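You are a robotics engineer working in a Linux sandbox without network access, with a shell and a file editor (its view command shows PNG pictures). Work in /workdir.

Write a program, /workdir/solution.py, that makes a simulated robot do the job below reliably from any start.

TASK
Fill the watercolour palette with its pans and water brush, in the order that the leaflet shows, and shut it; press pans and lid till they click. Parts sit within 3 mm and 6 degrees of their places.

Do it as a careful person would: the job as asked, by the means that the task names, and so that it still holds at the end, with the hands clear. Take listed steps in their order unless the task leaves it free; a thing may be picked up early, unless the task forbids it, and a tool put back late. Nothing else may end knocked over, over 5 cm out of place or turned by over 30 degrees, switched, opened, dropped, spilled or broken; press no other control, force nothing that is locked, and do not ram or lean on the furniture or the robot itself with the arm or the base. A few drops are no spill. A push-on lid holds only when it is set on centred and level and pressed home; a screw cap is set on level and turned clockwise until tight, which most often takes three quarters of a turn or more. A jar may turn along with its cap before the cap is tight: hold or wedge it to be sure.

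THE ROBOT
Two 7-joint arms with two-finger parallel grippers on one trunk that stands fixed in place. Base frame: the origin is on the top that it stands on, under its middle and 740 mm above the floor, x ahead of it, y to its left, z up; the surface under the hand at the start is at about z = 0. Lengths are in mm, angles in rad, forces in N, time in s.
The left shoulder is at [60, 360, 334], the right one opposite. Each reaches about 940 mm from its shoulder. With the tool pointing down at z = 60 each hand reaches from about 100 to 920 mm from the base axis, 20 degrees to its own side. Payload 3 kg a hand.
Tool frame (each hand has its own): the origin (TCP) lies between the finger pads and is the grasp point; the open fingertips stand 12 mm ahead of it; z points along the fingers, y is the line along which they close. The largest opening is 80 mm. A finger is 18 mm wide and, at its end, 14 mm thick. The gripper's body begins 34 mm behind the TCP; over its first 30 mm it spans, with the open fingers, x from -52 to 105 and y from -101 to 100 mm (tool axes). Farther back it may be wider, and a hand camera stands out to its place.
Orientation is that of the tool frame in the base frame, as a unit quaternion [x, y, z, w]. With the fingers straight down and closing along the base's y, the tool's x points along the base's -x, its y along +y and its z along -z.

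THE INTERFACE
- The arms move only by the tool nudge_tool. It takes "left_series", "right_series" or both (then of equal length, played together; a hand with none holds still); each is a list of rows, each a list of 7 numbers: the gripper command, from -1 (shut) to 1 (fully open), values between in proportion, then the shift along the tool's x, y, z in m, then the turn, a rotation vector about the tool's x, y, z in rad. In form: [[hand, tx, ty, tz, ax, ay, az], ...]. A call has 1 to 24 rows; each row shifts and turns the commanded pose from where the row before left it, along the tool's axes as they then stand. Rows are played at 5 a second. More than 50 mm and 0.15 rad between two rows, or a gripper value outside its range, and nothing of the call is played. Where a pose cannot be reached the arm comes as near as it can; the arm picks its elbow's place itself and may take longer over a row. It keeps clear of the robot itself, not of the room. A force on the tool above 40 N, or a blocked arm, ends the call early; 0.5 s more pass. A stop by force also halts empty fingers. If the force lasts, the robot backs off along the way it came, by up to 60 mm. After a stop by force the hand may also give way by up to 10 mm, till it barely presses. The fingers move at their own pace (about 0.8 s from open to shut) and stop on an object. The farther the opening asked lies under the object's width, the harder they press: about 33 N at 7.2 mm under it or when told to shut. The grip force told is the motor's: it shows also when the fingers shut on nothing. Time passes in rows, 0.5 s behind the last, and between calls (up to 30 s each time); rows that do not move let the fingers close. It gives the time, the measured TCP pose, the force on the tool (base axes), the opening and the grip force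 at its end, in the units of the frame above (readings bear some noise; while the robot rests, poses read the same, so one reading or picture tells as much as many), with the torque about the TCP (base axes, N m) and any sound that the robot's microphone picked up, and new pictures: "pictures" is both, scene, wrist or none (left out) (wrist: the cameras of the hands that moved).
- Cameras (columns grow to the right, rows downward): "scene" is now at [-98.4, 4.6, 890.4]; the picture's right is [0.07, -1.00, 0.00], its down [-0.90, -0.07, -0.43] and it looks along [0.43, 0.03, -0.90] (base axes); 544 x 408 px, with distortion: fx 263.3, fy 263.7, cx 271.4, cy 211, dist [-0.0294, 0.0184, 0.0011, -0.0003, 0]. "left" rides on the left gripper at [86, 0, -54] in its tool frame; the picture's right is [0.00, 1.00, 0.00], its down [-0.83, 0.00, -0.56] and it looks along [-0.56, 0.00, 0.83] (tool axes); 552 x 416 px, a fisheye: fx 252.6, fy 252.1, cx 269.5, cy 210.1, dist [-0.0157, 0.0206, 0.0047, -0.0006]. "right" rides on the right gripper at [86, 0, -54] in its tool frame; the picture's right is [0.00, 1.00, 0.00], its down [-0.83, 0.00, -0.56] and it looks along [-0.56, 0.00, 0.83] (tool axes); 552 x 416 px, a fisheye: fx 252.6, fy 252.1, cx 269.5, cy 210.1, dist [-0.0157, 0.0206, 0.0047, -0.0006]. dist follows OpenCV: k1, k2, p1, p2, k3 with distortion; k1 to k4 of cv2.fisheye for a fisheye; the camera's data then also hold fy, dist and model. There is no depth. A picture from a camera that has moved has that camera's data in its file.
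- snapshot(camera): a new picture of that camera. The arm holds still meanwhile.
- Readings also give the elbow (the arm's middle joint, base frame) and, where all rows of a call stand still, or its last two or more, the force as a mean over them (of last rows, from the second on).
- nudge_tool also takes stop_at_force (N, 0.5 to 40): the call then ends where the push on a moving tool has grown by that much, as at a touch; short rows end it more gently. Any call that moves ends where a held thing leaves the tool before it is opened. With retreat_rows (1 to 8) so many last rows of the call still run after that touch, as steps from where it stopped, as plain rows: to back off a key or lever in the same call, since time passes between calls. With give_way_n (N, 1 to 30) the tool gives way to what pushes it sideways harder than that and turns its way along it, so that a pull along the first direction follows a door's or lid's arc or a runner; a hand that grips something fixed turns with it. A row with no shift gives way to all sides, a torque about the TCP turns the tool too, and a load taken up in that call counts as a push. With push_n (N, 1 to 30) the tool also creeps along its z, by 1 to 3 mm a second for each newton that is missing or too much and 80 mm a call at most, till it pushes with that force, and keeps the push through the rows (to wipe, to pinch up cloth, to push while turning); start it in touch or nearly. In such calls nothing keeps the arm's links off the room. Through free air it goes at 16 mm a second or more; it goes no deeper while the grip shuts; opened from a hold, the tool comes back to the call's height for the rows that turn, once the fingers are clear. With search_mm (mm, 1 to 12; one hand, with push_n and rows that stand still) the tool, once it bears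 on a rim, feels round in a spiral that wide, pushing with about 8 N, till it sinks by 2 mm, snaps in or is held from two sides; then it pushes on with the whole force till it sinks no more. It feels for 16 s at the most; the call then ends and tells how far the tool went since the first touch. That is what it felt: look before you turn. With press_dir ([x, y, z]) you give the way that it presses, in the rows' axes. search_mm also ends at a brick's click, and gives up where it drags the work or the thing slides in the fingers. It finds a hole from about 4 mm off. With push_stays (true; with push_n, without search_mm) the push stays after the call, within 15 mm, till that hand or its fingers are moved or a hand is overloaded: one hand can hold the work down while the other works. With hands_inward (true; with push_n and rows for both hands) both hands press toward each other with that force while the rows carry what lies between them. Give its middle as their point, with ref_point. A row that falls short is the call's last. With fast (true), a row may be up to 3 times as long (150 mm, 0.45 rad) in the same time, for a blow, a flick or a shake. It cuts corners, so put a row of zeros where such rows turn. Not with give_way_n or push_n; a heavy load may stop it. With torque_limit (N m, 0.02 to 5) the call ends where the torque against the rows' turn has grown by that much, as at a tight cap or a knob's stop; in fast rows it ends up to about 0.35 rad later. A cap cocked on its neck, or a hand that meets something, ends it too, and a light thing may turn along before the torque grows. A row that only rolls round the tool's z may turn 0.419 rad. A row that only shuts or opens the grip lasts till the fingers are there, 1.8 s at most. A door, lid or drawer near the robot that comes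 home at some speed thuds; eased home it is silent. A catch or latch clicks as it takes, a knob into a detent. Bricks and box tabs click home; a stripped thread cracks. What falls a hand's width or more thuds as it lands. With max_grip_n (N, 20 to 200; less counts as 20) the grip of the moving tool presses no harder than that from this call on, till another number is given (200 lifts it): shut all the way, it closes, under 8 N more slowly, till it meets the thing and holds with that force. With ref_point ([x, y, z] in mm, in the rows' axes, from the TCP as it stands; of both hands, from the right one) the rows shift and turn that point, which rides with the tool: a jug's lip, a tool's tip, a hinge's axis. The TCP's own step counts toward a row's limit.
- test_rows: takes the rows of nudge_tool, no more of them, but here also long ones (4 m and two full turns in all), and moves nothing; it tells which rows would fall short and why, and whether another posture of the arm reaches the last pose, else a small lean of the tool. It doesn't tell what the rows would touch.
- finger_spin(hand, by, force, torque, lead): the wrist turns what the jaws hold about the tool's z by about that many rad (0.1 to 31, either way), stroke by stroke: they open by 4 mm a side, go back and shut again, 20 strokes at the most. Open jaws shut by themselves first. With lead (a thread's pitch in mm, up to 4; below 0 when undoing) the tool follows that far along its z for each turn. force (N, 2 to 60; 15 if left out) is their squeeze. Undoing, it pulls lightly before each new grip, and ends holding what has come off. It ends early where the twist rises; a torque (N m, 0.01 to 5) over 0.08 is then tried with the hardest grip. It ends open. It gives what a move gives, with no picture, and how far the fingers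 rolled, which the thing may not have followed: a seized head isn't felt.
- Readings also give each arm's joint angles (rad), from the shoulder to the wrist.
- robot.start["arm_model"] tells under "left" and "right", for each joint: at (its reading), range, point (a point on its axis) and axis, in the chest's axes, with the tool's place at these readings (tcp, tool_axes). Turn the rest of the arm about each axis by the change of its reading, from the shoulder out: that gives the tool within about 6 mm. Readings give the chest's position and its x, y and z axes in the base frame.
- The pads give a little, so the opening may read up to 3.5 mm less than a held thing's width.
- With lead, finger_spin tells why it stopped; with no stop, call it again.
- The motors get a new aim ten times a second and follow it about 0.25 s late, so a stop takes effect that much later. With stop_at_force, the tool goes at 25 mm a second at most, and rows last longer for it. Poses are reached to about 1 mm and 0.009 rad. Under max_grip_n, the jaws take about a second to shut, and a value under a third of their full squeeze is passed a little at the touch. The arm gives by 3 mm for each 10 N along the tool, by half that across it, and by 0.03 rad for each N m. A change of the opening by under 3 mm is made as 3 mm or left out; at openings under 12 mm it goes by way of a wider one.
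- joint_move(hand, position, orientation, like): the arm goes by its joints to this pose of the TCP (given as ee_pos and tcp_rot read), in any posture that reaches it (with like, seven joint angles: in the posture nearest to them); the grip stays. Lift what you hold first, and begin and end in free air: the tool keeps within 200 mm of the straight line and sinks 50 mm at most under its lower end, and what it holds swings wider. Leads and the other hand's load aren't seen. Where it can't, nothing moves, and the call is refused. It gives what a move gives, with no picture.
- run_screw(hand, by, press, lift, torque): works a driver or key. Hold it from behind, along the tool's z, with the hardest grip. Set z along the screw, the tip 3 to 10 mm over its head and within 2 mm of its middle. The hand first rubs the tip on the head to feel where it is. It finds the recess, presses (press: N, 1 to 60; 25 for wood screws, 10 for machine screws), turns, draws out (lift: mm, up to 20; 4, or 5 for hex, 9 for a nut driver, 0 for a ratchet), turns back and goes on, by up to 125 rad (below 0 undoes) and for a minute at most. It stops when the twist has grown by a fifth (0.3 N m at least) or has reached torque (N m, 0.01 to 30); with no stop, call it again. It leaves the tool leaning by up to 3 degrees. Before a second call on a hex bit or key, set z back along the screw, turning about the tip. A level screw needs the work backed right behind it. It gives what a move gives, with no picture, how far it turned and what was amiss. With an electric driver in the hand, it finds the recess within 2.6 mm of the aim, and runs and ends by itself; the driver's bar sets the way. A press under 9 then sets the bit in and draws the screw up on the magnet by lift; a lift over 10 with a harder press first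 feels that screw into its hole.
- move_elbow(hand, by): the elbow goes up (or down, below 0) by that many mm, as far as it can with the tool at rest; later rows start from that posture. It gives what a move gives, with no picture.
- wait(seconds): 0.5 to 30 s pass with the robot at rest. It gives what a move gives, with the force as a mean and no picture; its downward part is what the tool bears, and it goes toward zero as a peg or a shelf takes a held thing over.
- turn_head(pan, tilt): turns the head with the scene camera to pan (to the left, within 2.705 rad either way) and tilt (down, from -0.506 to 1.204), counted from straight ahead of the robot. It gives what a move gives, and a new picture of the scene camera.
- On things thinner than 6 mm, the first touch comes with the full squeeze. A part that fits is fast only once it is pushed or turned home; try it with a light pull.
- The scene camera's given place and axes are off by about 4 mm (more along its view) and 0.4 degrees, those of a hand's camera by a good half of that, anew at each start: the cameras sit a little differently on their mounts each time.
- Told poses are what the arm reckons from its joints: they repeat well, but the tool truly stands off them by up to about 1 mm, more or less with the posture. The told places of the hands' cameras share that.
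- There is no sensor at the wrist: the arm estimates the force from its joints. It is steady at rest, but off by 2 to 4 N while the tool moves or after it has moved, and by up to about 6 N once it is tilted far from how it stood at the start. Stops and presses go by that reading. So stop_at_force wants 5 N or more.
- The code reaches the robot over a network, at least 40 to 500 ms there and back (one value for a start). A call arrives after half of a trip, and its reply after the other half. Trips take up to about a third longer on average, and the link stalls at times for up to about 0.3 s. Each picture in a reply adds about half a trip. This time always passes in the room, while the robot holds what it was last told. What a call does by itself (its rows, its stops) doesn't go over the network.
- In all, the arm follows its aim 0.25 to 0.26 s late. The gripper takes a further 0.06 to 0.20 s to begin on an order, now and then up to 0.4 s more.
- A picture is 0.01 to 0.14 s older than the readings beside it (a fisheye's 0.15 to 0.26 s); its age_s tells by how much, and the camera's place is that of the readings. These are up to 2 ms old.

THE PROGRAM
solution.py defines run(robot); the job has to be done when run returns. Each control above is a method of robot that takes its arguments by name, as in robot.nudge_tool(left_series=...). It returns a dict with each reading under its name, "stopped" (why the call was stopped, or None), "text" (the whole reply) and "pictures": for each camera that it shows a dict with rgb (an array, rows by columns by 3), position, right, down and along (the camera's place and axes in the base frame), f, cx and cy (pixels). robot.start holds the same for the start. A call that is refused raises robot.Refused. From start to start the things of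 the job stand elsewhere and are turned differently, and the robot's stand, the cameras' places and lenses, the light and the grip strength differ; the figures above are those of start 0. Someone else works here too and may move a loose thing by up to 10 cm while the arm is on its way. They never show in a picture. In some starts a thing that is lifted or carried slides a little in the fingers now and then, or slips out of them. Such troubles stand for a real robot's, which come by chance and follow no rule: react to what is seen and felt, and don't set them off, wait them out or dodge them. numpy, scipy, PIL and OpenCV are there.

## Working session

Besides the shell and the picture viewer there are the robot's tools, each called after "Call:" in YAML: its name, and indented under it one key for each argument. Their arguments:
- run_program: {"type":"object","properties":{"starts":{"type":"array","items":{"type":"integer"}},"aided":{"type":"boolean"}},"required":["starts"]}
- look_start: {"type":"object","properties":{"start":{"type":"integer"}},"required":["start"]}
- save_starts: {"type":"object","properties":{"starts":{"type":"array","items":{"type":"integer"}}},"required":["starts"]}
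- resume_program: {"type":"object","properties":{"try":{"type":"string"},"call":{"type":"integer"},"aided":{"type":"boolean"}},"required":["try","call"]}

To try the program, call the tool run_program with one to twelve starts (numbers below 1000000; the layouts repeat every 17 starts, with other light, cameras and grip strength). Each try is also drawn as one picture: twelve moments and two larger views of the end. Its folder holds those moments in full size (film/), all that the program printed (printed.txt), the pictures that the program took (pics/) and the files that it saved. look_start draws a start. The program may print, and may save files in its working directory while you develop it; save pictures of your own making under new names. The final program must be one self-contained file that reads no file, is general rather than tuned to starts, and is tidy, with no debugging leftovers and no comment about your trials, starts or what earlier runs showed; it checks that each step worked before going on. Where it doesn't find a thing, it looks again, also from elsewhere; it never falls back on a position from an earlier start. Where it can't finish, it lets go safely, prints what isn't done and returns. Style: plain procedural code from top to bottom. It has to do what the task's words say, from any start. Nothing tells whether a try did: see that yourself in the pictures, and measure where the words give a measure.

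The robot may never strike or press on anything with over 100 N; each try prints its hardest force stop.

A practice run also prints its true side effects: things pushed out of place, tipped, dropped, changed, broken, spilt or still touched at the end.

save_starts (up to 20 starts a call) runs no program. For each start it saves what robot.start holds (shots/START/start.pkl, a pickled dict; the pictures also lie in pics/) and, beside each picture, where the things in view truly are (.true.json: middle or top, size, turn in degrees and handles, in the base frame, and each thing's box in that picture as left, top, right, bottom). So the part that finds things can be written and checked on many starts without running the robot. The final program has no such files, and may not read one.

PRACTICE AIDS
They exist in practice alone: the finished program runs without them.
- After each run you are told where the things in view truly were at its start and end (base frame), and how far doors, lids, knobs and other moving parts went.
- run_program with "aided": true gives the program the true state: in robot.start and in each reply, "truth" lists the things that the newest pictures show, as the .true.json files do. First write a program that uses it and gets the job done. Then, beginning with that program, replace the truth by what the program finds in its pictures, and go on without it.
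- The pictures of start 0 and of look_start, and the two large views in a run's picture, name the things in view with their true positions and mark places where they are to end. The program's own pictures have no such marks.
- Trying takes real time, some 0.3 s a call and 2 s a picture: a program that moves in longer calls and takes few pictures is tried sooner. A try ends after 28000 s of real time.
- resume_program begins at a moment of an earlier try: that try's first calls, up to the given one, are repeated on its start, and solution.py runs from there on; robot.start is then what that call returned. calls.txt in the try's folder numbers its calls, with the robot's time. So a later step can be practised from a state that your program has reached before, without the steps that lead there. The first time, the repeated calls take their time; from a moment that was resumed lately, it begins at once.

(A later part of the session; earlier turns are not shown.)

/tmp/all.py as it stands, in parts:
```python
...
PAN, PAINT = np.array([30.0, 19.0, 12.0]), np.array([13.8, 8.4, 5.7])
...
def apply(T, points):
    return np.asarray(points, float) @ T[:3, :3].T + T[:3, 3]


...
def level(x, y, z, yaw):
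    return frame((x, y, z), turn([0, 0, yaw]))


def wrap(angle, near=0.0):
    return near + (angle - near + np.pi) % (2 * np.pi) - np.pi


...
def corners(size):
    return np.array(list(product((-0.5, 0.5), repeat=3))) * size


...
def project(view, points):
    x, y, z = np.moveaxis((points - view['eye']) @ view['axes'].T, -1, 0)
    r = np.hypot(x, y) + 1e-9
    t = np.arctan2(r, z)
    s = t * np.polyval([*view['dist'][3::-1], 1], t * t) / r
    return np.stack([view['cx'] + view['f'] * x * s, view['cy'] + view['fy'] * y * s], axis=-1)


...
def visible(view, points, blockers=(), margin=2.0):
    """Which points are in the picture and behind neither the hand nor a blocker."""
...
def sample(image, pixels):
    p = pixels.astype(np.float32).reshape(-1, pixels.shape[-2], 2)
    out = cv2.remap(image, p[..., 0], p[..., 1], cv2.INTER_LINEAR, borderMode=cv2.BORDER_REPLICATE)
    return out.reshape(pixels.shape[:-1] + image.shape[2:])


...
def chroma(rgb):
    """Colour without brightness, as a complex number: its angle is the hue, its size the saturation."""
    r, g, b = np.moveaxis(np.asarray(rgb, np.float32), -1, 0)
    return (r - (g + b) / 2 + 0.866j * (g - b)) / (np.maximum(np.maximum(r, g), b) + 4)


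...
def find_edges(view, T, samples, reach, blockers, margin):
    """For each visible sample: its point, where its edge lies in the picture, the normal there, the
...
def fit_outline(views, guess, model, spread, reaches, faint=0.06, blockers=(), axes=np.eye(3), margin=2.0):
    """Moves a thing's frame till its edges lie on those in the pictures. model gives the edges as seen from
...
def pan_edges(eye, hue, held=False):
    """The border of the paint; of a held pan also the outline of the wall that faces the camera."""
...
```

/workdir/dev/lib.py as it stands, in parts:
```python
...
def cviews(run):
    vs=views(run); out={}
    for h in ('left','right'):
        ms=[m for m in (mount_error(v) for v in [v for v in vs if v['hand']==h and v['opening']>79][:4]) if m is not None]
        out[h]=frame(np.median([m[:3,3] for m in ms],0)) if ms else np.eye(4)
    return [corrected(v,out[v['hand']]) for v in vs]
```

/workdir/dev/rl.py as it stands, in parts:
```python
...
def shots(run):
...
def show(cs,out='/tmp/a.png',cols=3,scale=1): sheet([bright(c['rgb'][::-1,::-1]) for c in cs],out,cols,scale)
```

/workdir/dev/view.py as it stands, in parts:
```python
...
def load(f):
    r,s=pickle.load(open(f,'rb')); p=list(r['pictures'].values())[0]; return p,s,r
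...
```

```bash
cd /workdir/dev; cat lib.py rl.py t2.py collect.py rec.py
```

```text
import glob
_src=''.join(open(f).read() for f in sorted(glob.glob('/workdir/dev/parts/*.py')))
exec(compile(_src,'/tmp/all.py','exec')); open('/tmp/all.py','w').write(_src)
from rl import *
from PIL import Image
def dev(c):
    r=c['reading']; h=c['hand']
    return develop(c,frame(r[h+'_ee_pos'],Rotation.from_quat(r[h+'_tcp_rot']).as_matrix()),r[h+'_gripper_width'])
def views(run): return [dev(c) for c in shots(run) if c['hand']!='scene']
def truths(vs):
    T={}
    for v in vs:
        for t in v['truth'] or []: T[(t['name'],tuple(t['centre']))]=t
    return list(T.values())
def ruled(im,xs,ys,g=10):
    im=np.ascontiguousarray(bright(im))
    for i in range(1,len(xs)):
        if xs[i]//g!=xs[i-1]//g: cv2.line(im,(0,i),(8,i),(0,255,0)); cv2.putText(im,str(int(round(xs[i]))),(10,i+4),0,0.35,(0,255,0))
    for i in range(1,len(ys)):
        if ys[i]//g!=ys[i-1]//g: cv2.line(im,(i,0),(i,8),(0,255,0)); cv2.putText(im,str(int(round(ys[i]))),(i-8,18),0,0.35,(0,255,0))
    return im
def old(f):
    import view as V
    c,s,r=V.load(f); c=dict(c); c.update(hand='right',reading=s,truth=r.get('truth')); return dev(c)
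def overlay(v,T,model,reach=1,margin=2.0,blockers=(),zoom=4,pad=25,box=None):
    sm=model(apply(np.linalg.inv(T),v['eye'])); e=find_edges(v,T,sm,reach,blockers,margin)
    im=(255*np.clip(v['rgb']/np.percentile(v['rgb'],98),0,1)**0.75).astype(np.uint8)
    im=cv2.resize(im,None,fx=zoom,fy=zoom,interpolation=cv2.INTER_CUBIC)
    px=project(v,apply(T,sm[:,:3]))
    if e is not None:
        for p,c in zip(e[1],e[4]): cv2.circle(im,tuple(((p+0.5)*zoom-0.5).round().astype(int)),2 if zoom>2 else 1,(255,0,0) if c>0.06 else (0,0,255),-1)
        for p in project(v,apply(T,e[0])): cv2.circle(im,tuple(((p+0.5)*zoom-0.5).round().astype(int)),1,(0,255,0),-1)
    lo=np.maximum((px.min(0)-pad)*zoom,0).astype(int); hi=((px.max(0)+pad)*zoom).astype(int)
    if box: c=(px.mean(0)*zoom).astype(int); lo=np.maximum(c-np.array(box)//2,0); hi=lo+box
    return im[lo[1]:hi[1],lo[0]:hi[0]][::-1,::-1]
def cviews(run):
    vs=views(run); out={}
    for h in ('left','right'):
        ms=[m for m in (mount_error(v) for v in [v for v in vs if v['hand']==h and v['opening']>79][:4]) if m is not None]
        out[h]=frame(np.median([m[:3,3] for m in ms],0)) if ms else np.eye(4)
    return [corrected(v,out[v['hand']]) for v in vs]
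import pickle,numpy as np
from view import sheet,bright
np.set_printoptions(precision=2,suppress=True,linewidth=170)
def log(run): return pickle.load(open(f'/workdir/runs/{run}/rec.pkl','rb'))
def shots(run):
    L=log(run); out=[]; last=L[0][2]
    for i,(n,kw,r) in enumerate(L):
        if isinstance(r,str): continue
        if 'left_ee_pos' in r: last=r
        if i and r.get('pictures'):
            for h,c in r['pictures'].items():
                c=dict(c); c.update(hand=h,reading=last,truth=r.get('truth'),call=i); out.append(c)
    return out
def show(cs,out='/tmp/a.png',cols=3,scale=1): sheet([bright(c['rgb'][::-1,::-1]) for c in cs],out,cols,scale)
from lib import *
import time
for s in (2,6,13,10,16,3):
    vs=cviews(f'009_start{s}'); TT=truths(vs[:6]); g=lambda n:[t for t in TT if t['name'].endswith(n)]
    t0=time.time(); L=find_leaflet(vs[:4]); lt=g('leaflet')[0]
    yc=lt['centre'][1]; foot=L[:3,3]+L[:3,1]*(yc-200)/L[1,1]
    print('==',s,'leaflet',round(foot[0]-lt['centre'][0],1),round(np.degrees(np.arctan2(-L[0,1],L[1,1]))-90,1),lt['yaw'],np.degrees(np.arcsin(L[2,2])).round(1),round(time.time()-t0,1))
    R=[read_leaflet(v,L) for v in vs[:5]]
    for r in R:
        if r: print('   ',np.degrees(r[0]).round(),r[1])
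    hues=[r for r in R if r][-1][0]
    for n,f in (('watercolour palette',find_palette),('board',find_board),('lid',find_lid),('brush',find_brush)):
        t0=time.time(); T=f(vs[:3],L)
        print('  ',n,None if T is None else (T[:3,3]-g(n)[0]['centre'],np.degrees(Rotation.from_matrix(T[:3,:3]).as_rotvec())),round(time.time()-t0,1))
    for h in hues:
        t0=time.time(); T=find_pan(vs[:6],L,h)
        if T is None: print('   pan',round(np.degrees(h)),None); continue
        t=min(g('pan'),key=lambda t:np.linalg.norm(t['centre']-T[:3,3]))
        print('   pan',round(np.degrees(h)),t['centre'],T[:3,3]-t['centre'],'yaw',round((np.degrees(heading(T))-t['yaw'])%180-90),'tilt',round(np.degrees(angle_between(T[:3,2],UP))),t['tilt'],round(fit_pan(vs[:6],T,h)[1],2),round(time.time()-t0,1))
import numpy as np, cv2
from scipy.spatial.transform import Rotation
DOWN = np.diag([-1.0, 1.0, -1.0])
def turn(v): return Rotation.from_rotvec(v).as_matrix()
def axes_of(pose): return turn([pose[3], pose[4], 0]) @ turn([0, 0, pose[5]]) @ DOWN
def pose_of(p, R, yaw_near):
    up = -R[:, 2]
    tilt = np.array([-up[1], up[0], 0.0])
    tilt *= np.arccos(np.clip(up[2], -1, 1)) / max(np.linalg.norm(tilt), 1e-9)
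    flat = turn(-tilt) @ R @ DOWN
    yaw = np.arctan2(flat[1, 0], flat[0, 0])
    return np.r_[p, tilt[:2], yaw_near + (yaw - yaw_near + np.pi) % (2 * np.pi) - np.pi]
A={}
def measured(h): return pose_of(A['r'][h+'_ee_pos'],Rotation.from_quat(A['r'][h+'_tcp_rot']).as_matrix(),A[h][5])
def rows_for(a,way,opening,step=45.,ang=0.13):
    rows=[]
    for b in way:
        b=np.array(b,float)
        n=int(max(1,np.ceil(np.linalg.norm((b-a)[:3])/step),np.ceil(np.linalg.norm((b-a)[3:])/ang)))
        for i in range(n):
            u,v=a+(b-a)*i/n,a+(b-a)*(i+1)/n
            R=axes_of(u)
            rows.append([max(-1,opening/40-1),*(R.T@(v-u)[:3]/1000),*Rotation.from_matrix(R.T@axes_of(v)).as_rotvec()])
        a=b
    return np.array(rows).tolist()
def go(robot,h,way,opening=80):
    rows=rows_for(A[h],way,opening)
    A[h]=np.array(way[-1],float)
    while rows:
        A['r']=r=robot.nudge_tool(**{h+'_series':rows[:24]}); rows=rows[24:]
        if r['stopped'] or 'out of reach' in r['text']:
            print('short',h,np.round(way[-1],2),r['stopped'],[l[:150] for l in r['text'].split('\n') if 'out of reach' in l]); A[h]=measured(h); return False
    return True
def test(robot,h,way,opening=45):
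    t=robot.test_rows(**{h+'_series':rows_for(A[h],way,opening,400,1.)})['text']
    return 'ok' if 'fall short' not in t else t[t.find('('):t.find(';')][8:60]
def run(robot):
    A['r']=robot.start
    for h in ('left','right'): A[h]=np.zeros(6); A[h]=measured(h)
    T={}
    def snap(h='right'):
        r=robot.snapshot(camera=h)
        for t in r['truth']: T[(t['name'],tuple(t['centre']))]=t
    go(robot,'right',[[350,A['right'][1],A['right'][2],0,0,0]])
    A['r']=robot.joint_move(hand='left',position=[250,720,280],orientation=[0,1,0,0],like=[0,-0.5,-1.05,2.55,-0.55,0.95,-0.75]); A['left']=measured('left')
    print(A['r']['left_joint angles'],A['r']['t'])
    for y in (0,170,340):
        go(robot,'right',[[300,y,220,0,0,0]]); snap()
    get=lambda n:[t for t in T.values() if n in t['name']]
    L=get('leaflet')[0]['centre']; B=get('board')[0]['centre']
    for dy in (-190,-70):
        go(robot,'right',[[L[0]-190,L[1]+dy,170,0,-0.3,0]]); snap()
    go(robot,'right',[[330,100,170,0,0,0]])
    go(robot,'right',[[300,100,130,0,0,0.8],[150,170,130,0,0,0.8]]); snap()
    go(robot,'right',[[300,100,130,0,0,0.8],[330,B[1]-100,130,0,0,np.pi/2]]); snap()
    P=[B[0]-80,B[1]]
    for dy,z in ((0,100),(60,70),(0,37)):
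        go(robot,'right',[[P[0]+8,min(P[1]+dy,400),z,0,0,np.pi/2]],45 if z<50 else 80); snap()
    go(robot,'right',[[P[0]+8,P[1],90,0,0,np.pi/2]])
    for dx,dy,z in ((100,-20,100),(100,-20,60),(150,-60,100)):
        go(robot,'right',[[P[0]+dx,P[1]+dy,z,0,0,np.pi/2]]); snap()
    for t in get('watercolour pan'):
        x,y,_=t['centre']
        az=np.arctan2(y+360,x-60); yaw=np.radians(t['yaw'])
        if np.hypot(x-60,y+360)>790: continue
        ys=[k for k in yaw+np.pi*np.arange(-3,4) if abs(k-az-0.6)<2.2]
        print((x,y),t['tilt'],[(round(k,1),test(robot,'right',[[330,A['right'][1],100,0,0,A['right'][5]],[330,y,100,0,0,k],[x,y,100,0,0,k],[x,y,23,0,0,k]])) for k in ys])
        if x>420 or t['tilt']>45:
            if t['tilt']>45: print('  lean',[(l,test(robot,'right',[[330,y,100,0,0,np.pi],[x,y,60,0,l,np.pi],[x,y,18,0,l,np.pi]]),test(robot,'right',[[330,y,100,0,0,0],[x,y,60,0,l,0],[x,y,18,0,l,0]])) for l in (0.17,0.35,0.52)])
            continue
        k=ys[0] if x>330 or len(ys)==1 else min(ys,key=lambda k:np.cos(k))
        if not go(robot,'right',[[330,A['right'][1],100,0,0,A['right'][5]],[330,y,100,0,0,k],[x,y,100,0,0,k]],45): continue
        snap()
        go(robot,'right',[[x,y,50,0,0,k]],45); snap()
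        go(robot,'right',[[x,y,100,0,0,k]],45)


# ---- development wrapper: records every call
import pickle as _pickle, traceback as _tb
class _Rec:
    def __init__(self, robot):
        self._r = robot; self.start = robot.start; self.Refused = robot.Refused; self.log = [('start', {}, dict(robot.start))]
    def __getattr__(self, name):
        f = getattr(self._r, name)
        def call(**kw):
            try: r = f(**kw)
            except self._r.Refused as e:
                self.log.append((name, kw, str(e))); raise
            self.log.append((name, kw, dict(r))); return r
        return call
_run = run
def run(robot):
    rec = _Rec(robot)
    try: _run(rec)
    finally: _pickle.dump(rec.log, open('rec.pkl', 'wb'))
```

```bash
cd /workdir/dev; cat kin.py gate.py; cat ../dump.py; python ../dump.py 2>/dev/null | head -120
```

```text
import numpy as np
from scipy.spatial.transform import Rotation as Rot
def rod(a,t):
    K=np.array([[0,-a[2],a[1]],[a[2],0,-a[0]],[-a[1],a[0],0]])
    return np.eye(3)+np.sin(t)*K+(1-np.cos(t))*K@K
def fk(m,q):
    R=np.eye(3); t=np.array([0,0,334.]); pts=[]; axs=[]
    for i in range(7):
        a=np.array(m['axis'][i]); a=a/np.linalg.norm(a); p=np.array(m['point'][i])
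        pts.append(R@p+t); axs.append(R@a)
        Ri=rod(a,q[i]-m['at'][i]); t=t+R@(p-Ri@p); R=R@Ri
    return R@np.array(m['tcp'])+t,R@np.array(m['tool_axes']).T,np.array(pts),np.array(axs)
def ik(m,p,R,q,it=80):
    q=np.array(q,float); lo,hi=np.array(m['range']).T
    for _ in range(it):
        c,C,pts,axs=fk(m,q)
        e=np.r_[(p-c)/300,Rot.from_matrix(R@C.T).as_rotvec()]
        if np.linalg.norm(e)<1e-4: break
        J=np.vstack([np.cross(axs,c-pts).T/300,axs.T])
        free=np.ones(7)
        for k in range(2):
            Jf=J*free; dq=Jf.T@np.linalg.solve(Jf@Jf.T+1e-3*np.eye(6),e)
            free=free*~(((q>=hi-1e-6)&(dq>0))|((q<=lo+1e-6)&(dq<0)))
        dq*=min(1,0.3/np.abs(dq).max()); q=np.clip(q+dq,lo,hi)
    return q,np.linalg.norm(e)
import pickle,numpy as np
from kin import *
from base import rz,DOWN
np.set_printoptions(precision=2,suppress=True,linewidth=150)
st=pickle.load(open('../shots/5/start.pkl','rb'))
m=st['arm_model']['left']
print(np.array(m['range']).T); print(np.array(st['arm_model']['right']['range']).T)
for i in range(7): print(m['at'][i],m['point'][i],m['axis'][i])
def path(q0,q1):
    for t in np.linspace(0,1,9):
        p,R,pts,_=fk(m,np.array(q0)*(1-t)+np.array(q1)*t)
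        print('  ',p,'tilt',np.degrees(np.arccos(np.clip(-R[2,2],-1,1))).round(0),'z',R[:,2],'elbow',pts[3],'wrist',pts[5])
R=rz(np.pi/2)@DOWN
qa,e=ik(m,np.array([380,360,90.]),R,[0,-0.05,0,2.97,0,0.22,1.57]); print(qa,e)
qb,e=ik(m,np.array([340,360,80.]),R,[-0.81,0.37,1.0,2.63,2.32,-0.43,-0.63]); print(qb,e)
path(qa,qb)
qb,e=ik(m,np.array([280,390,90.]),R,[-1.44,0.4,1.58,2.93,2.05,-0.45,-0.37]); print(qb,e)
path(qa,qb)
print('search')
def stat(q0,q1):
    P=[];T=[]
    for t in np.linspace(0,1,13):
        p,R,pts,_=fk(m,np.array(q0)*(1-t)+np.array(q1)*t)
        c=p+np.array([[a,b,c] for a in(-52,105) for b in (-101,101) for c in (-34,)])@R.T
        P.append([p[0],p[2],c[:,0].max(),c[:,2].min(),p[1]])
    P=np.array(P); return P[:,0].max().round(),P[:,1].min().round(),P[:,2].max().round(),P[:,3].min().round(),P[:,4].min().round(),P[:,4].max().round()
for xf,zf in ((350,120),(350,150),(340,180)):
  for xn,zn in ((280,90),(300,95),(320,95),(300,110)):
    qa,e=ik(m,np.array([xf,360,zf*1.]),R,[0,-0.05,0,2.97,0,0.22,1.57])
    qb,e2=ik(m,np.array([xn,360,zn*1.]),R,[-1.1,0.4,1.3,2.8,2.15,-0.4,-0.5])
    print(xf,zf,xn,zn,qa,round(e,3),qb,round(e2,3),stat(qa,qb))
import json,pickle,glob
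for s in range(17):
    st=pickle.load(open(f'shots/{s}/start.pkl','rb'))
    th={}
    T=[]
    for c in ['scene','right','left']:
        for t in json.load(open(f'shots/{s}/pics/000_{c}.true.json'))['things']:
            k=(t['name'],tuple(t['centre']))
            if k not in th: th[k]=t
    print('==',s,st['left_ee_pos'],st['right_ee_pos'],st['head pan, tilt'],st['pictures']['scene']['position'],st['chest position'])
    for k,t in sorted(th.items()):
        print('   ',t['name'],t['centre'],t.get('size'),t.get('yaw'),t.get('tilt'),t.get('foot_top_z'))
```

View /workdir/start0/pics/000_scene.png

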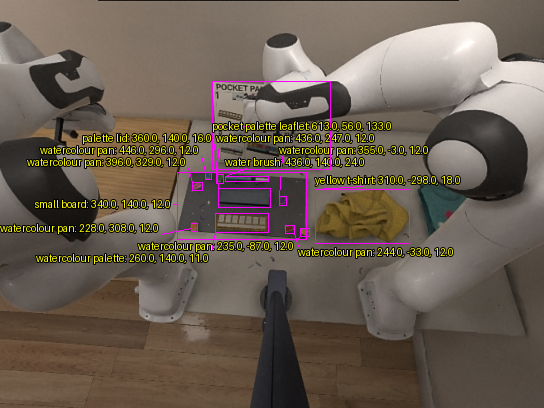

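```bash
cd /workdir; python - <<'E'
import json,pickle,glob
for s in range(17):
    th={}
    for c in ['scene','right','left']:
        for t in json.load(open(f'shots/{s}/pics/000_{c}.true.json'))['things']:
            k=(t['name'],tuple(t['centre']))
            if k not in th: th[k]=t
    g=lambda n:[t for k,t in sorted(th.items()) if k[0].endswith(n)]
    print(s,'B',[int(x) for x in g('board')[0]['centre'][:2]],'L',[int(x) for x in g('leaflet')[0]['centre'][:2]],g('leaflet')[0]['yaw'],' '.join('(%d,%d,%d y%d t%d)'%(*t['centre'],t['yaw'],t['tilt']) for t in g(' pan')))
print(g('leaflet')[0], g('lid')[0], g('brush')[0],g('palette')[0])
E
```

```text
0 B [340, 140] L [613, 56] -91.0 (228,308,12 y96 t0) (235,-87,12 y156 t0) (244,-33,12 y-159 t0) (355,-3,12 y-105 t0) (396,329,12 y-135 t0) (436,247,12 y-98 t0) (446,296,12 y103 t0)
1 B [340, 240] L [613, 212] -91.0 (267,-1,9 y176 t14) (281,371,12 y175 t0) (281,434,12 y51 t0) (343,71,12 y-151 t0) (375,426,12 y-139 t0) (402,483,9 y-64 t27) (464,386,12 y164 t0)
2 B [340, 190] L [612, 202] -90.0 (199,312,10 y-175 t90) (206,-16,10 y66 t14) (244,47,12 y-19 t0) (363,-20,12 y-12 t0) (374,69,12 y95 t0) (399,322,12 y-20 t0) (475,310,10 y37 t15)
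3 B [340, 190] L [619, 188] -88.0 (237,349,12 y24 t0) (253,429,10 y-74 t27) (264,0,12 y58 t0) (318,49,12 y-74 t0) (321,-52,9 y-6 t14) (369,379,12 y41 t0) (460,25,12 y-108 t0)
4 B [340, 190] L [612, 109] -92.0 (226,-1,12 y-1 t0) (261,56,12 y62 t0) (398,360,12 y168 t0) (404,419,12 y57 t0) (412,-50,10 y28 t14) (420,32,12 y114 t0) (476,98,10 y125 t13)
5 B [340, 390] L [600, 311] -93.0 (203,552,9 y22 t27) (206,193,10 y67 t14) (287,213,12 y153 t0) (415,562,12 y-131 t0) (439,212,12 y83 t0) (449,511,12 y148 t0) (462,572,12 y-15 t0)
6 B [340, 190] L [610, 152] -86.0 (199,376,10 y174 t90) (223,53,12 y-100 t0) (294,404,12 y100 t0) (298,-49,9 y-102 t28) (389,339,12 y156 t0) (454,316,12 y-127 t0) (457,374,12 y-65 t0)
7 B [340, 290] L [612, 232] -87.0 (208,433,10 y-176 t26) (224,113,12 y-61 t0) (326,479,12 y-156 t0) (347,116,12 y-38 t0) (358,531,10 y170 t14) (420,135,12 y166 t0) (454,53,10 y-24 t16)
8 B [290, 140] L [582, 82] -90.0 (188,-47,12 y27 t0) (203,265,12 y-175 t0) (238,303,12 y11 t0) (296,295,12 y-23 t0) (327,13,12 y180 t0) (381,-17,12 y56 t0) (402,288,12 y111 t0)
9 B [340, 240] L [620, 181] -87.0 (220,41,12 y-45 t0) (281,80,12 y143 t0) (346,389,12 y37 t0) (349,466,12 y-176 t0) (379,103,12 y68 t0) (460,105,12 y86 t0) (463,382,12 y113 t0)
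10 B [340, 390] L [614, 348] -88.0 (203,523,9 y-162 t26) (223,576,12 y-29 t0) (439,190,12 y55 t0) (442,589,12 y29 t0) (455,275,12 y-80 t0) (472,400,10 y4 t30) (476,513,9 y101 t14)
11 B [340, 390] L [619, 364] -92.0 (219,176,12 y-105 t0) (220,597,12 y52 t0) (307,590,12 y-46 t0) (363,578,12 y36 t0) (390,268,12 y-101 t0) (441,198,12 y-82 t0) (475,415,10 y-161 t30)
12 B [340, 190] L [620, 108] -92.0 (242,419,12 y-35 t0) (269,347,12 y81 t0) (308,423,11 y-164 t21) (321,21,12 y-32 t0) (373,40,12 y-96 t0) (382,337,12 y178 t0) (426,329,12 y-131 t0)
13 B [290, 140] L [558, 104] -88.0 (155,161,6 y-179 t0) (207,-22,12 y83 t0) (234,-79,12 y101 t0) (318,-64,12 y95 t0) (327,257,12 y90 t0) (333,306,12 y77 t0) (426,271,6 y-3 t0)
14 B [340, 390] L [621, 417] -88.0 (227,592,12 y21 t0) (253,257,12 y-42 t0) (310,172,12 y25 t0) (325,528,12 y-175 t0) (397,553,12 y-61 t0) (400,219,12 y107 t0) (477,376,9 y-61 t13)
15 B [340, 190] L [604, 219] -90.0 (283,57,12 y113 t0) (283,336,12 y99 t0) (295,-51,9 y-132 t13) (386,372,12 y-78 t0) (445,309,12 y-107 t0) (445,363,12 y-73 t0) (476,45,9 y-97 t14)
16 B [340, 290] L [602, 276] -96.0 (204,507,9 y145 t14) (219,68,12 y-60 t0) (264,162,12 y21 t0) (287,473,12 y-93 t0) (362,52,10 y126 t16) (368,487,12 y160 t0) (394,422,12 y-88 t0)
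{'name': 'pocket palette leaflet', 'centre': [602.0, 276.0, 133.0], 'size': [420.0, 193.0, 265.0], 'yaw': -96.0, 'tilt': 0, 'foot_top_z': [0.0, 265.0], 'box': [228, 109, 332, 206]} {'name': 'palette lid', 'centre': [360.0, 290.0, 16.0], 'size': [188.0, 60.0, 20.0], 'yaw': -90.0, 'tilt': 0, 'foot_top_z': [6.0, 26.0], 'box': [230, 199, 275, 226]} {'name': 'water brush', 'centre': [436.0, 290.0, 24.0], 'size': [12.0, 12.0, 166.0], 'yaw': -180.0, 'tilt': 90, 'foot_top_z': [17.0, 31.0], 'box': [242, 191, 277, 204]} {'name': 'watercolour palette', 'centre': [260.0, 290.0, 11.0], 'size': [188.0, 60.0, 10.0], 'yaw': -90.0, 'tilt': 0, 'foot_top_z': [6.0, 16.0], 'box': [222, 219, 266, 246]}
```

```bash
cd /workdir/dev; time python t2.py
```

```text
== 2 leaflet -94.7 -89.1 -90.0 27.1 0.3
    [  50.   23.    1.  -28.  -93. -144.  120.] True
    [  50.   24.    0.  -27.  -93. -145.  122.] True
   watercolour palette (array([-1.69,  0.01, -1.11]), array([0.16, 0.07, 0.38])) 0.7
   board (array([-4., -2., -9.]), array([0., 0., 0.])) 0.8
   lid (array([-0.12,  1.28, -1.11]), array([0.04, 3.76, 0.  ])) 0.5
   brush (array([-0.98,  1.48, -0.15]), array([ 0.4 , -0.01,  0.2 ])) 0.9
   pan 50 [363.0, -20.0, 12.0] [-1.75 -0.48  0.19] yaw 0 tilt 5 0 0.93 0.4
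   pan 24 [199.0, 312.0, 10.0] [ -5.77 -10.99   8.42] yaw -1 tilt 96 90 0.89 0.3
   pan 0 [374.0, 69.0, 12.0] [-1.24 -0.77 -0.71] yaw 1 tilt 4 0 0.98 0.4
   pan -27 [475.0, 310.0, 10.0] [-0.09  2.39 -3.91] yaw -5 tilt 16 15 0.78 0.4
   pan -93 [206.0, -16.0, 10.0] [-1.2  -0.08 -3.37] yaw -4 tilt 13 14 0.85 0.2
   pan -145 [399.0, 322.0, 12.0] [-2.13  0.73 -1.46] yaw 0 tilt 1 0 0.92 0.5
   pan 122 [244.0, 47.0, 12.0] [-1.58  1.    1.35] yaw 0 tilt 5 0 0.92 0.3
== 6 leaflet -98.1 -86.5 -86.0 27.3 0.2
    [  50.   23.    0.  -27.  -92. -145.  121.] True
    [  50.   24.    1.  -27.  -93. -145.  121.] True
   watercolour palette (array([-1.31,  1.55, -0.83]), array([ 0.51,  0.13, -0.1 ])) 0.6
   board (array([-6.,  0., -9.]), array([0., 0., 0.])) 0.8
   lid (array([-0.58,  1.11, -1.31]), array([ 0.62,  1.26, -0.08])) 0.5
   brush (array([-0.86,  0.62, -0.21]), array([ 1.31, -0.03,  0.03])) 0.9
   pan 50 [223.0, 53.0, 12.0] [-2.22  0.13 -0.39] yaw 0 tilt 8 0 0.96 0.3
   pan 24 [457.0, 374.0, 12.0] [-1.33  1.13 -0.23] yaw -2 tilt 2 0 0.82 0.5
   pan 1 [298.0, -49.0, 9.0] [-1.17 -0.15 -2.62] yaw 1 tilt 32 28 0.95 0.2
   pan -27 [294.0, 404.0, 12.0] [-0.83  1.05 -0.2 ] yaw 0 tilt 3 0 0.86 0.4
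   pan -93 [389.0, 339.0, 12.0] [-1.93 -0.16  0.47] yaw 1 tilt 4 0 0.83 0.4
   pan -145 [454.0, 316.0, 12.0] [-2.91 -1.41  1.62] yaw -3 tilt 2 0 0.84 0.7
   pan 121 None
== 13 leaflet -97.8 -88.7 -88.0 28.5 0.2
    [  50.   24.    1.  -27.  -93. -145.  119.] True
    [  50.   24.    1.  -28.  -93. -144.  121.] True
    [  50.   24.    1.  -28.  -93. -145.  120.] True
   watercolour palette (array([-1.31, -1.47, -1.24]), array([-0.14,  0.07,  0.1 ])) 0.6
   board (array([-2.,  0., -9.]), array([0., 0., 0.])) 0.7
   lid (array([  5.17,   2.34, -11.54]), array([1.05, 7.33, 0.67])) 0.5
   brush (array([-0.44, -1.05, -0.93]), array([ 0.12, -0.  ,  0.19])) 0.9
   pan 50 [207.0, -22.0, 12.0] [-1.4  -1.95 -2.31] yaw 0 tilt 6 0 1.0 0.3
   pan 24 [426.0, 271.0, 6.0] [-1.73 -1.62 -1.36] yaw 0 tilt 6 0 0.88 0.7
   pan 1 [234.0, -79.0, 12.0] [-1.09 -2.89 -2.54] yaw 0 tilt 4 0 1.0 0.2
   pan -28 [327.0, 257.0, 12.0] [-1.35 -0.87 -0.88] yaw 0 tilt 3 0 0.92 0.4
   pan -93 [318.0, -64.0, 12.0] [-1.81 -1.   -0.35] yaw -1 tilt 5 0 0.98 0.3
   pan -145 [333.0, 306.0, 12.0] [-1.77 -0.83 -0.81] yaw 0 tilt 1 0 0.91 0.4
   pan 120 [155.0, 161.0, 6.0] [-0.23 -0.79  0.01] yaw 0 tilt 10 0 0.97 0.3
== 10 leaflet -92.1 -88.4 -88.0 23.2 0.2
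    [  50.   24.    0.  -27.  -94. -145.  121.] True
    [  50.   24.    1.  -27.  -93. -144.  120.] True
   watercolour palette (array([-0.77,  0.55,  1.39]), array([0.32, 0.1 , 0.  ])) 0.6
   board (array([-2.,  2., -9.]), array([0., 0., 0.])) 0.7
   lid None 0.5
   brush (array([-0.51,  0.67,  1.95]), array([ 1.11, -0.03,  0.89])) 0.9
   pan 50 [439.0, 190.0, 12.0] [-1.51  0.27  0.53] yaw -1 tilt 4 0 0.96 0.5
   pan 24 None
   pan 1 [455.0, 275.0, 12.0] [-1.3  -0.5   0.58] yaw -1 tilt 5 0 0.98 0.4
   pan -27 None
   pan -93 [203.0, 523.0, 9.0] [ 1.26 -2.4   6.1 ] yaw -2 tilt 35 26 0.99 0.1
   pan -144 [223.0, 576.0, 12.0] [ -0.57 -10.38  12.82] yaw 0 tilt 8 0 1.0 0.3
   pan 120 [442.0, 589.0, 12.0] [-0.34  1.36  0.81] yaw -3 tilt 3 0 0.74 0.3
== 16 leaflet -98.4 -94.8 -96.0 29.4 0.2
    [  50.   24.    1.  -28.  -93. -144.  122.] True
    [  50.   24.    0.  -27.  -92. -145.  121.] True
   watercolour palette (array([-1.55,  0.66,  0.42]), array([0.74, 0.14, 0.26])) 0.6
   board (array([-6.,  4., -9.]), array([0., 0., 0.])) 0.8
   lid (array([ 1.67,  1.76, -2.  ]), array([-1.03,  4.95, -0.89])) 0.5
   brush None 0.9
   pan 50 [362.0, 52.0, 10.0] [ 0.1  -1.05 -2.92] yaw -1 tilt 19 16 0.95 0.4
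   pan 24 [287.0, 473.0, 12.0] [-3.23 -1.83  3.99] yaw 4 tilt 7 0 0.82 0.9
   pan 0 [219.0, 68.0, 12.0] [-0.42 -0.05 -2.03] yaw 0 tilt 4 0 0.99 0.3
   pan -27 [368.0, 487.0, 12.0] [-2.58  0.52  1.02] yaw 0 tilt 3 0 0.84 0.3
   pan -92 [264.0, 162.0, 12.0] [-0.77 -0.02 -2.24] yaw 1 tilt 4 0 0.97 0.3
   pan -145 [204.0, 507.0, 9.0] [-1.22 -5.79  9.14] yaw 2 tilt 15 14 1.0 0.4
   pan 121 [394.0, 422.0, 12.0] [-2.84  0.24  1.28] yaw 2 tilt 4 0 0.81 0.3
== 3 leaflet -93.3 -89.0 -88.0 26.1 0.3
    [  50.   24.    1.  -28.  -93. -145.  121.] True
    [  49.   24.    1.  -27.  -92. -145.  120.] True
   watercolour palette (array([-0.54,  0.48,  0.32]), array([0.3 , 0.14, 0.04])) 0.6
   board (array([-6.,  2., -9.]), array([0., 0., 0.])) 0.8
   lid (array([ 0.13, -0.55, -0.33]), array([1.  , 2.32, 0.66])) 0.5
   brush (array([-0.36,  0.31,  0.88]), array([ 0.88, -0.02,  0.61])) 0.9
   pan 49 [460.0, 25.0, 12.0] [-0.42  0.26 -0.28] yaw 1 tilt 4 0 0.97 0.4
   pan 24 [318.0, 49.0, 12.0] [-0.88  0.49  0.7 ] yaw 0 tilt 6 0 0.95 0.8
   pan 1 [321.0, -52.0, 9.0] [-0.05 -0.51 -0.92] yaw 0 tilt 17 14 0.92 0.3
   pan -27 [253.0, 429.0, 10.0] [-0.64  0.06  0.82] yaw 0 tilt 29 27 0.94 0.2
   pan -92 [264.0, 0.0, 12.0] [-0.21  0.65 -0.3 ] yaw 1 tilt 7 0 0.96 0.3
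   pan -145 [237.0, 349.0, 12.0] [-0.81  0.07  0.83] yaw 0 tilt 2 0 0.95 0.6
   pan 120 [369.0, 379.0, 12.0] [-0.99 -0.5   1.26] yaw -1 tilt 4 0 0.86 0.3
real	0m39.486s
user	0m39.435s
sys	0m0.431s
```

```bash
cd /workdir/dev; cat > t3.py <<'E'
from lib import *
HUES=np.radians([50,24,1,-27,-93,-145,121])
rows=[]
for s in (2,6,13,10,16,3):
    vs=cviews(f'009_start{s}')
    for v in vs:
        for t in v['truth'] or []:
            if not t['name'].endswith(' pan') or t['tilt']: continue
            T=level(*t['centre'],np.radians(t['yaw']-90))
            P=apply(T,corners(PAN))
            if not visible(v,P).all(): continue
            c=chroma(sample(v['rgb'],project(v,apply(T,[[0,0,5.7]])))[0]); k=np.abs(wrap(HUES-np.angle(c))).argmin()
            if abs(c)<0.3: continue
            T2,sh,n=fit_outline([v],T,lambda e:pan_edges(e,HUES[k]),[3,3,0.01,0.001,0.001,0.05],(2,1,1))
            if sh<0.8: continue
            sm=pan_edges(apply(np.linalg.inv(T2),v['eye']),HUES[k]); e=find_edges(v,T2,sm,1,(),2.)
            if e is None or len(e[0])<len(sm): continue
            miss=((e[1]-project(v,apply(T2,e[0])))*e[2]).sum(1)
            isx=np.abs(np.abs(e[0][:,0])-PAINT[0])<1e-6
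            ray=v['eye']-T2[:3,3]; d=np.linalg.norm(ray); loc=T2[:3,:3].T@ray/d
            rows.append((s,k,d,np.median(miss[isx&(e[0][:,0]>0)])/2+np.median(miss[isx&(e[0][:,0]<0)])/2,np.median(miss[~isx&(e[0][:,1]>0)])/2+np.median(miss[~isx&(e[0][:,1]<0)])/2,abs(loc[0]),abs(loc[1]),*(T2[:2,3]-T[:2,3])))
R=np.array(rows); np.save('/tmp/R.npy',R)
for lo,hi in ((0,150),(150,210),(210,300),(300,400),(400,600)):
    m=(R[:,2]>lo)&(R[:,2]<=hi); print(lo,hi,m.sum(),R[m,3:5].mean(0),R[m,3:5].std(0),R[m,7:].mean(0),R[m,7:].std(0))
for k in range(7):
    m=R[:,1]==k; print('hue',k,m.sum(),R[m,3:5].mean(0),R[m,3:5].std(0))
for s in (2,6,13,10,16,3):
    m=R[:,0]==s; print('start',s,m.sum(),R[m,3:5].mean(0),R[m,3:5].std(0))
for j,c in ((3,5),(4,6)):
    A=np.c_[np.ones(len(R)),252/R[:,2],252/R[:,2]*R[:,c]]; x=np.linalg.lstsq(A,R[:,j],rcond=None)[0]; print(x,(R[:,j]-A@x).std())
E
python t3.py
```

```text
0 150 21 [-0.13 -0.38] [0.28 0.16] [ 0.1  -0.01] [0.88 0.64]
150 210 50 [-0.28 -0.41] [0.19 0.13] [ 0.01 -0.29] [0.96 0.76]
210 300 58 [-0.25 -0.34] [0.15 0.11] [-0.47 -0.21] [1.14 1.17]
300 400 74 [-0.19 -0.27] [0.17 0.14] [-0.39 -0.15] [1.23 1.58]
400 600 33 [-0.08 -0.18] [0.19 0.13] [-0.64  0.56] [1.66 2.26]
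hue 0 41 [-0.22 -0.34] [0.15 0.11]
hue 1 35 [-0.16 -0.32] [0.18 0.12]
hue 2 37 [-0.26 -0.37] [0.17 0.12]
hue 3 24 [-0.1  -0.22] [0.12 0.12]
hue 4 24 [-0.33 -0.37] [0.22 0.16]
hue 5 37 [-0.09 -0.18] [0.22 0.17]
hue 6 38 [-0.26 -0.37] [0.18 0.13]
start 2 45 [-0.24 -0.38] [0.18 0.15]
start 6 35 [-0.14 -0.24] [0.16 0.1 ]
start 13 65 [-0.22 -0.33] [0.18 0.15]
start 10 21 [-0.22 -0.29] [0.22 0.13]
start 16 31 [-0.21 -0.31] [0.19 0.14]
start 3 39 [-0.17 -0.28] [0.25 0.17]
[-0.08 -0.05 -0.19] 0.19007351550914833
[-0.15 -0.14 -0.03] 0.134615535562602
```

```bash
cd /workdir/dev; python - <<'E'
from lib import *
cs=shots('009_start2'); cs6=shots('009_start6')
show([cs[2],cs[5],cs6[2],cs6[5]],cols=2)
E
```

```text
(no output)
```

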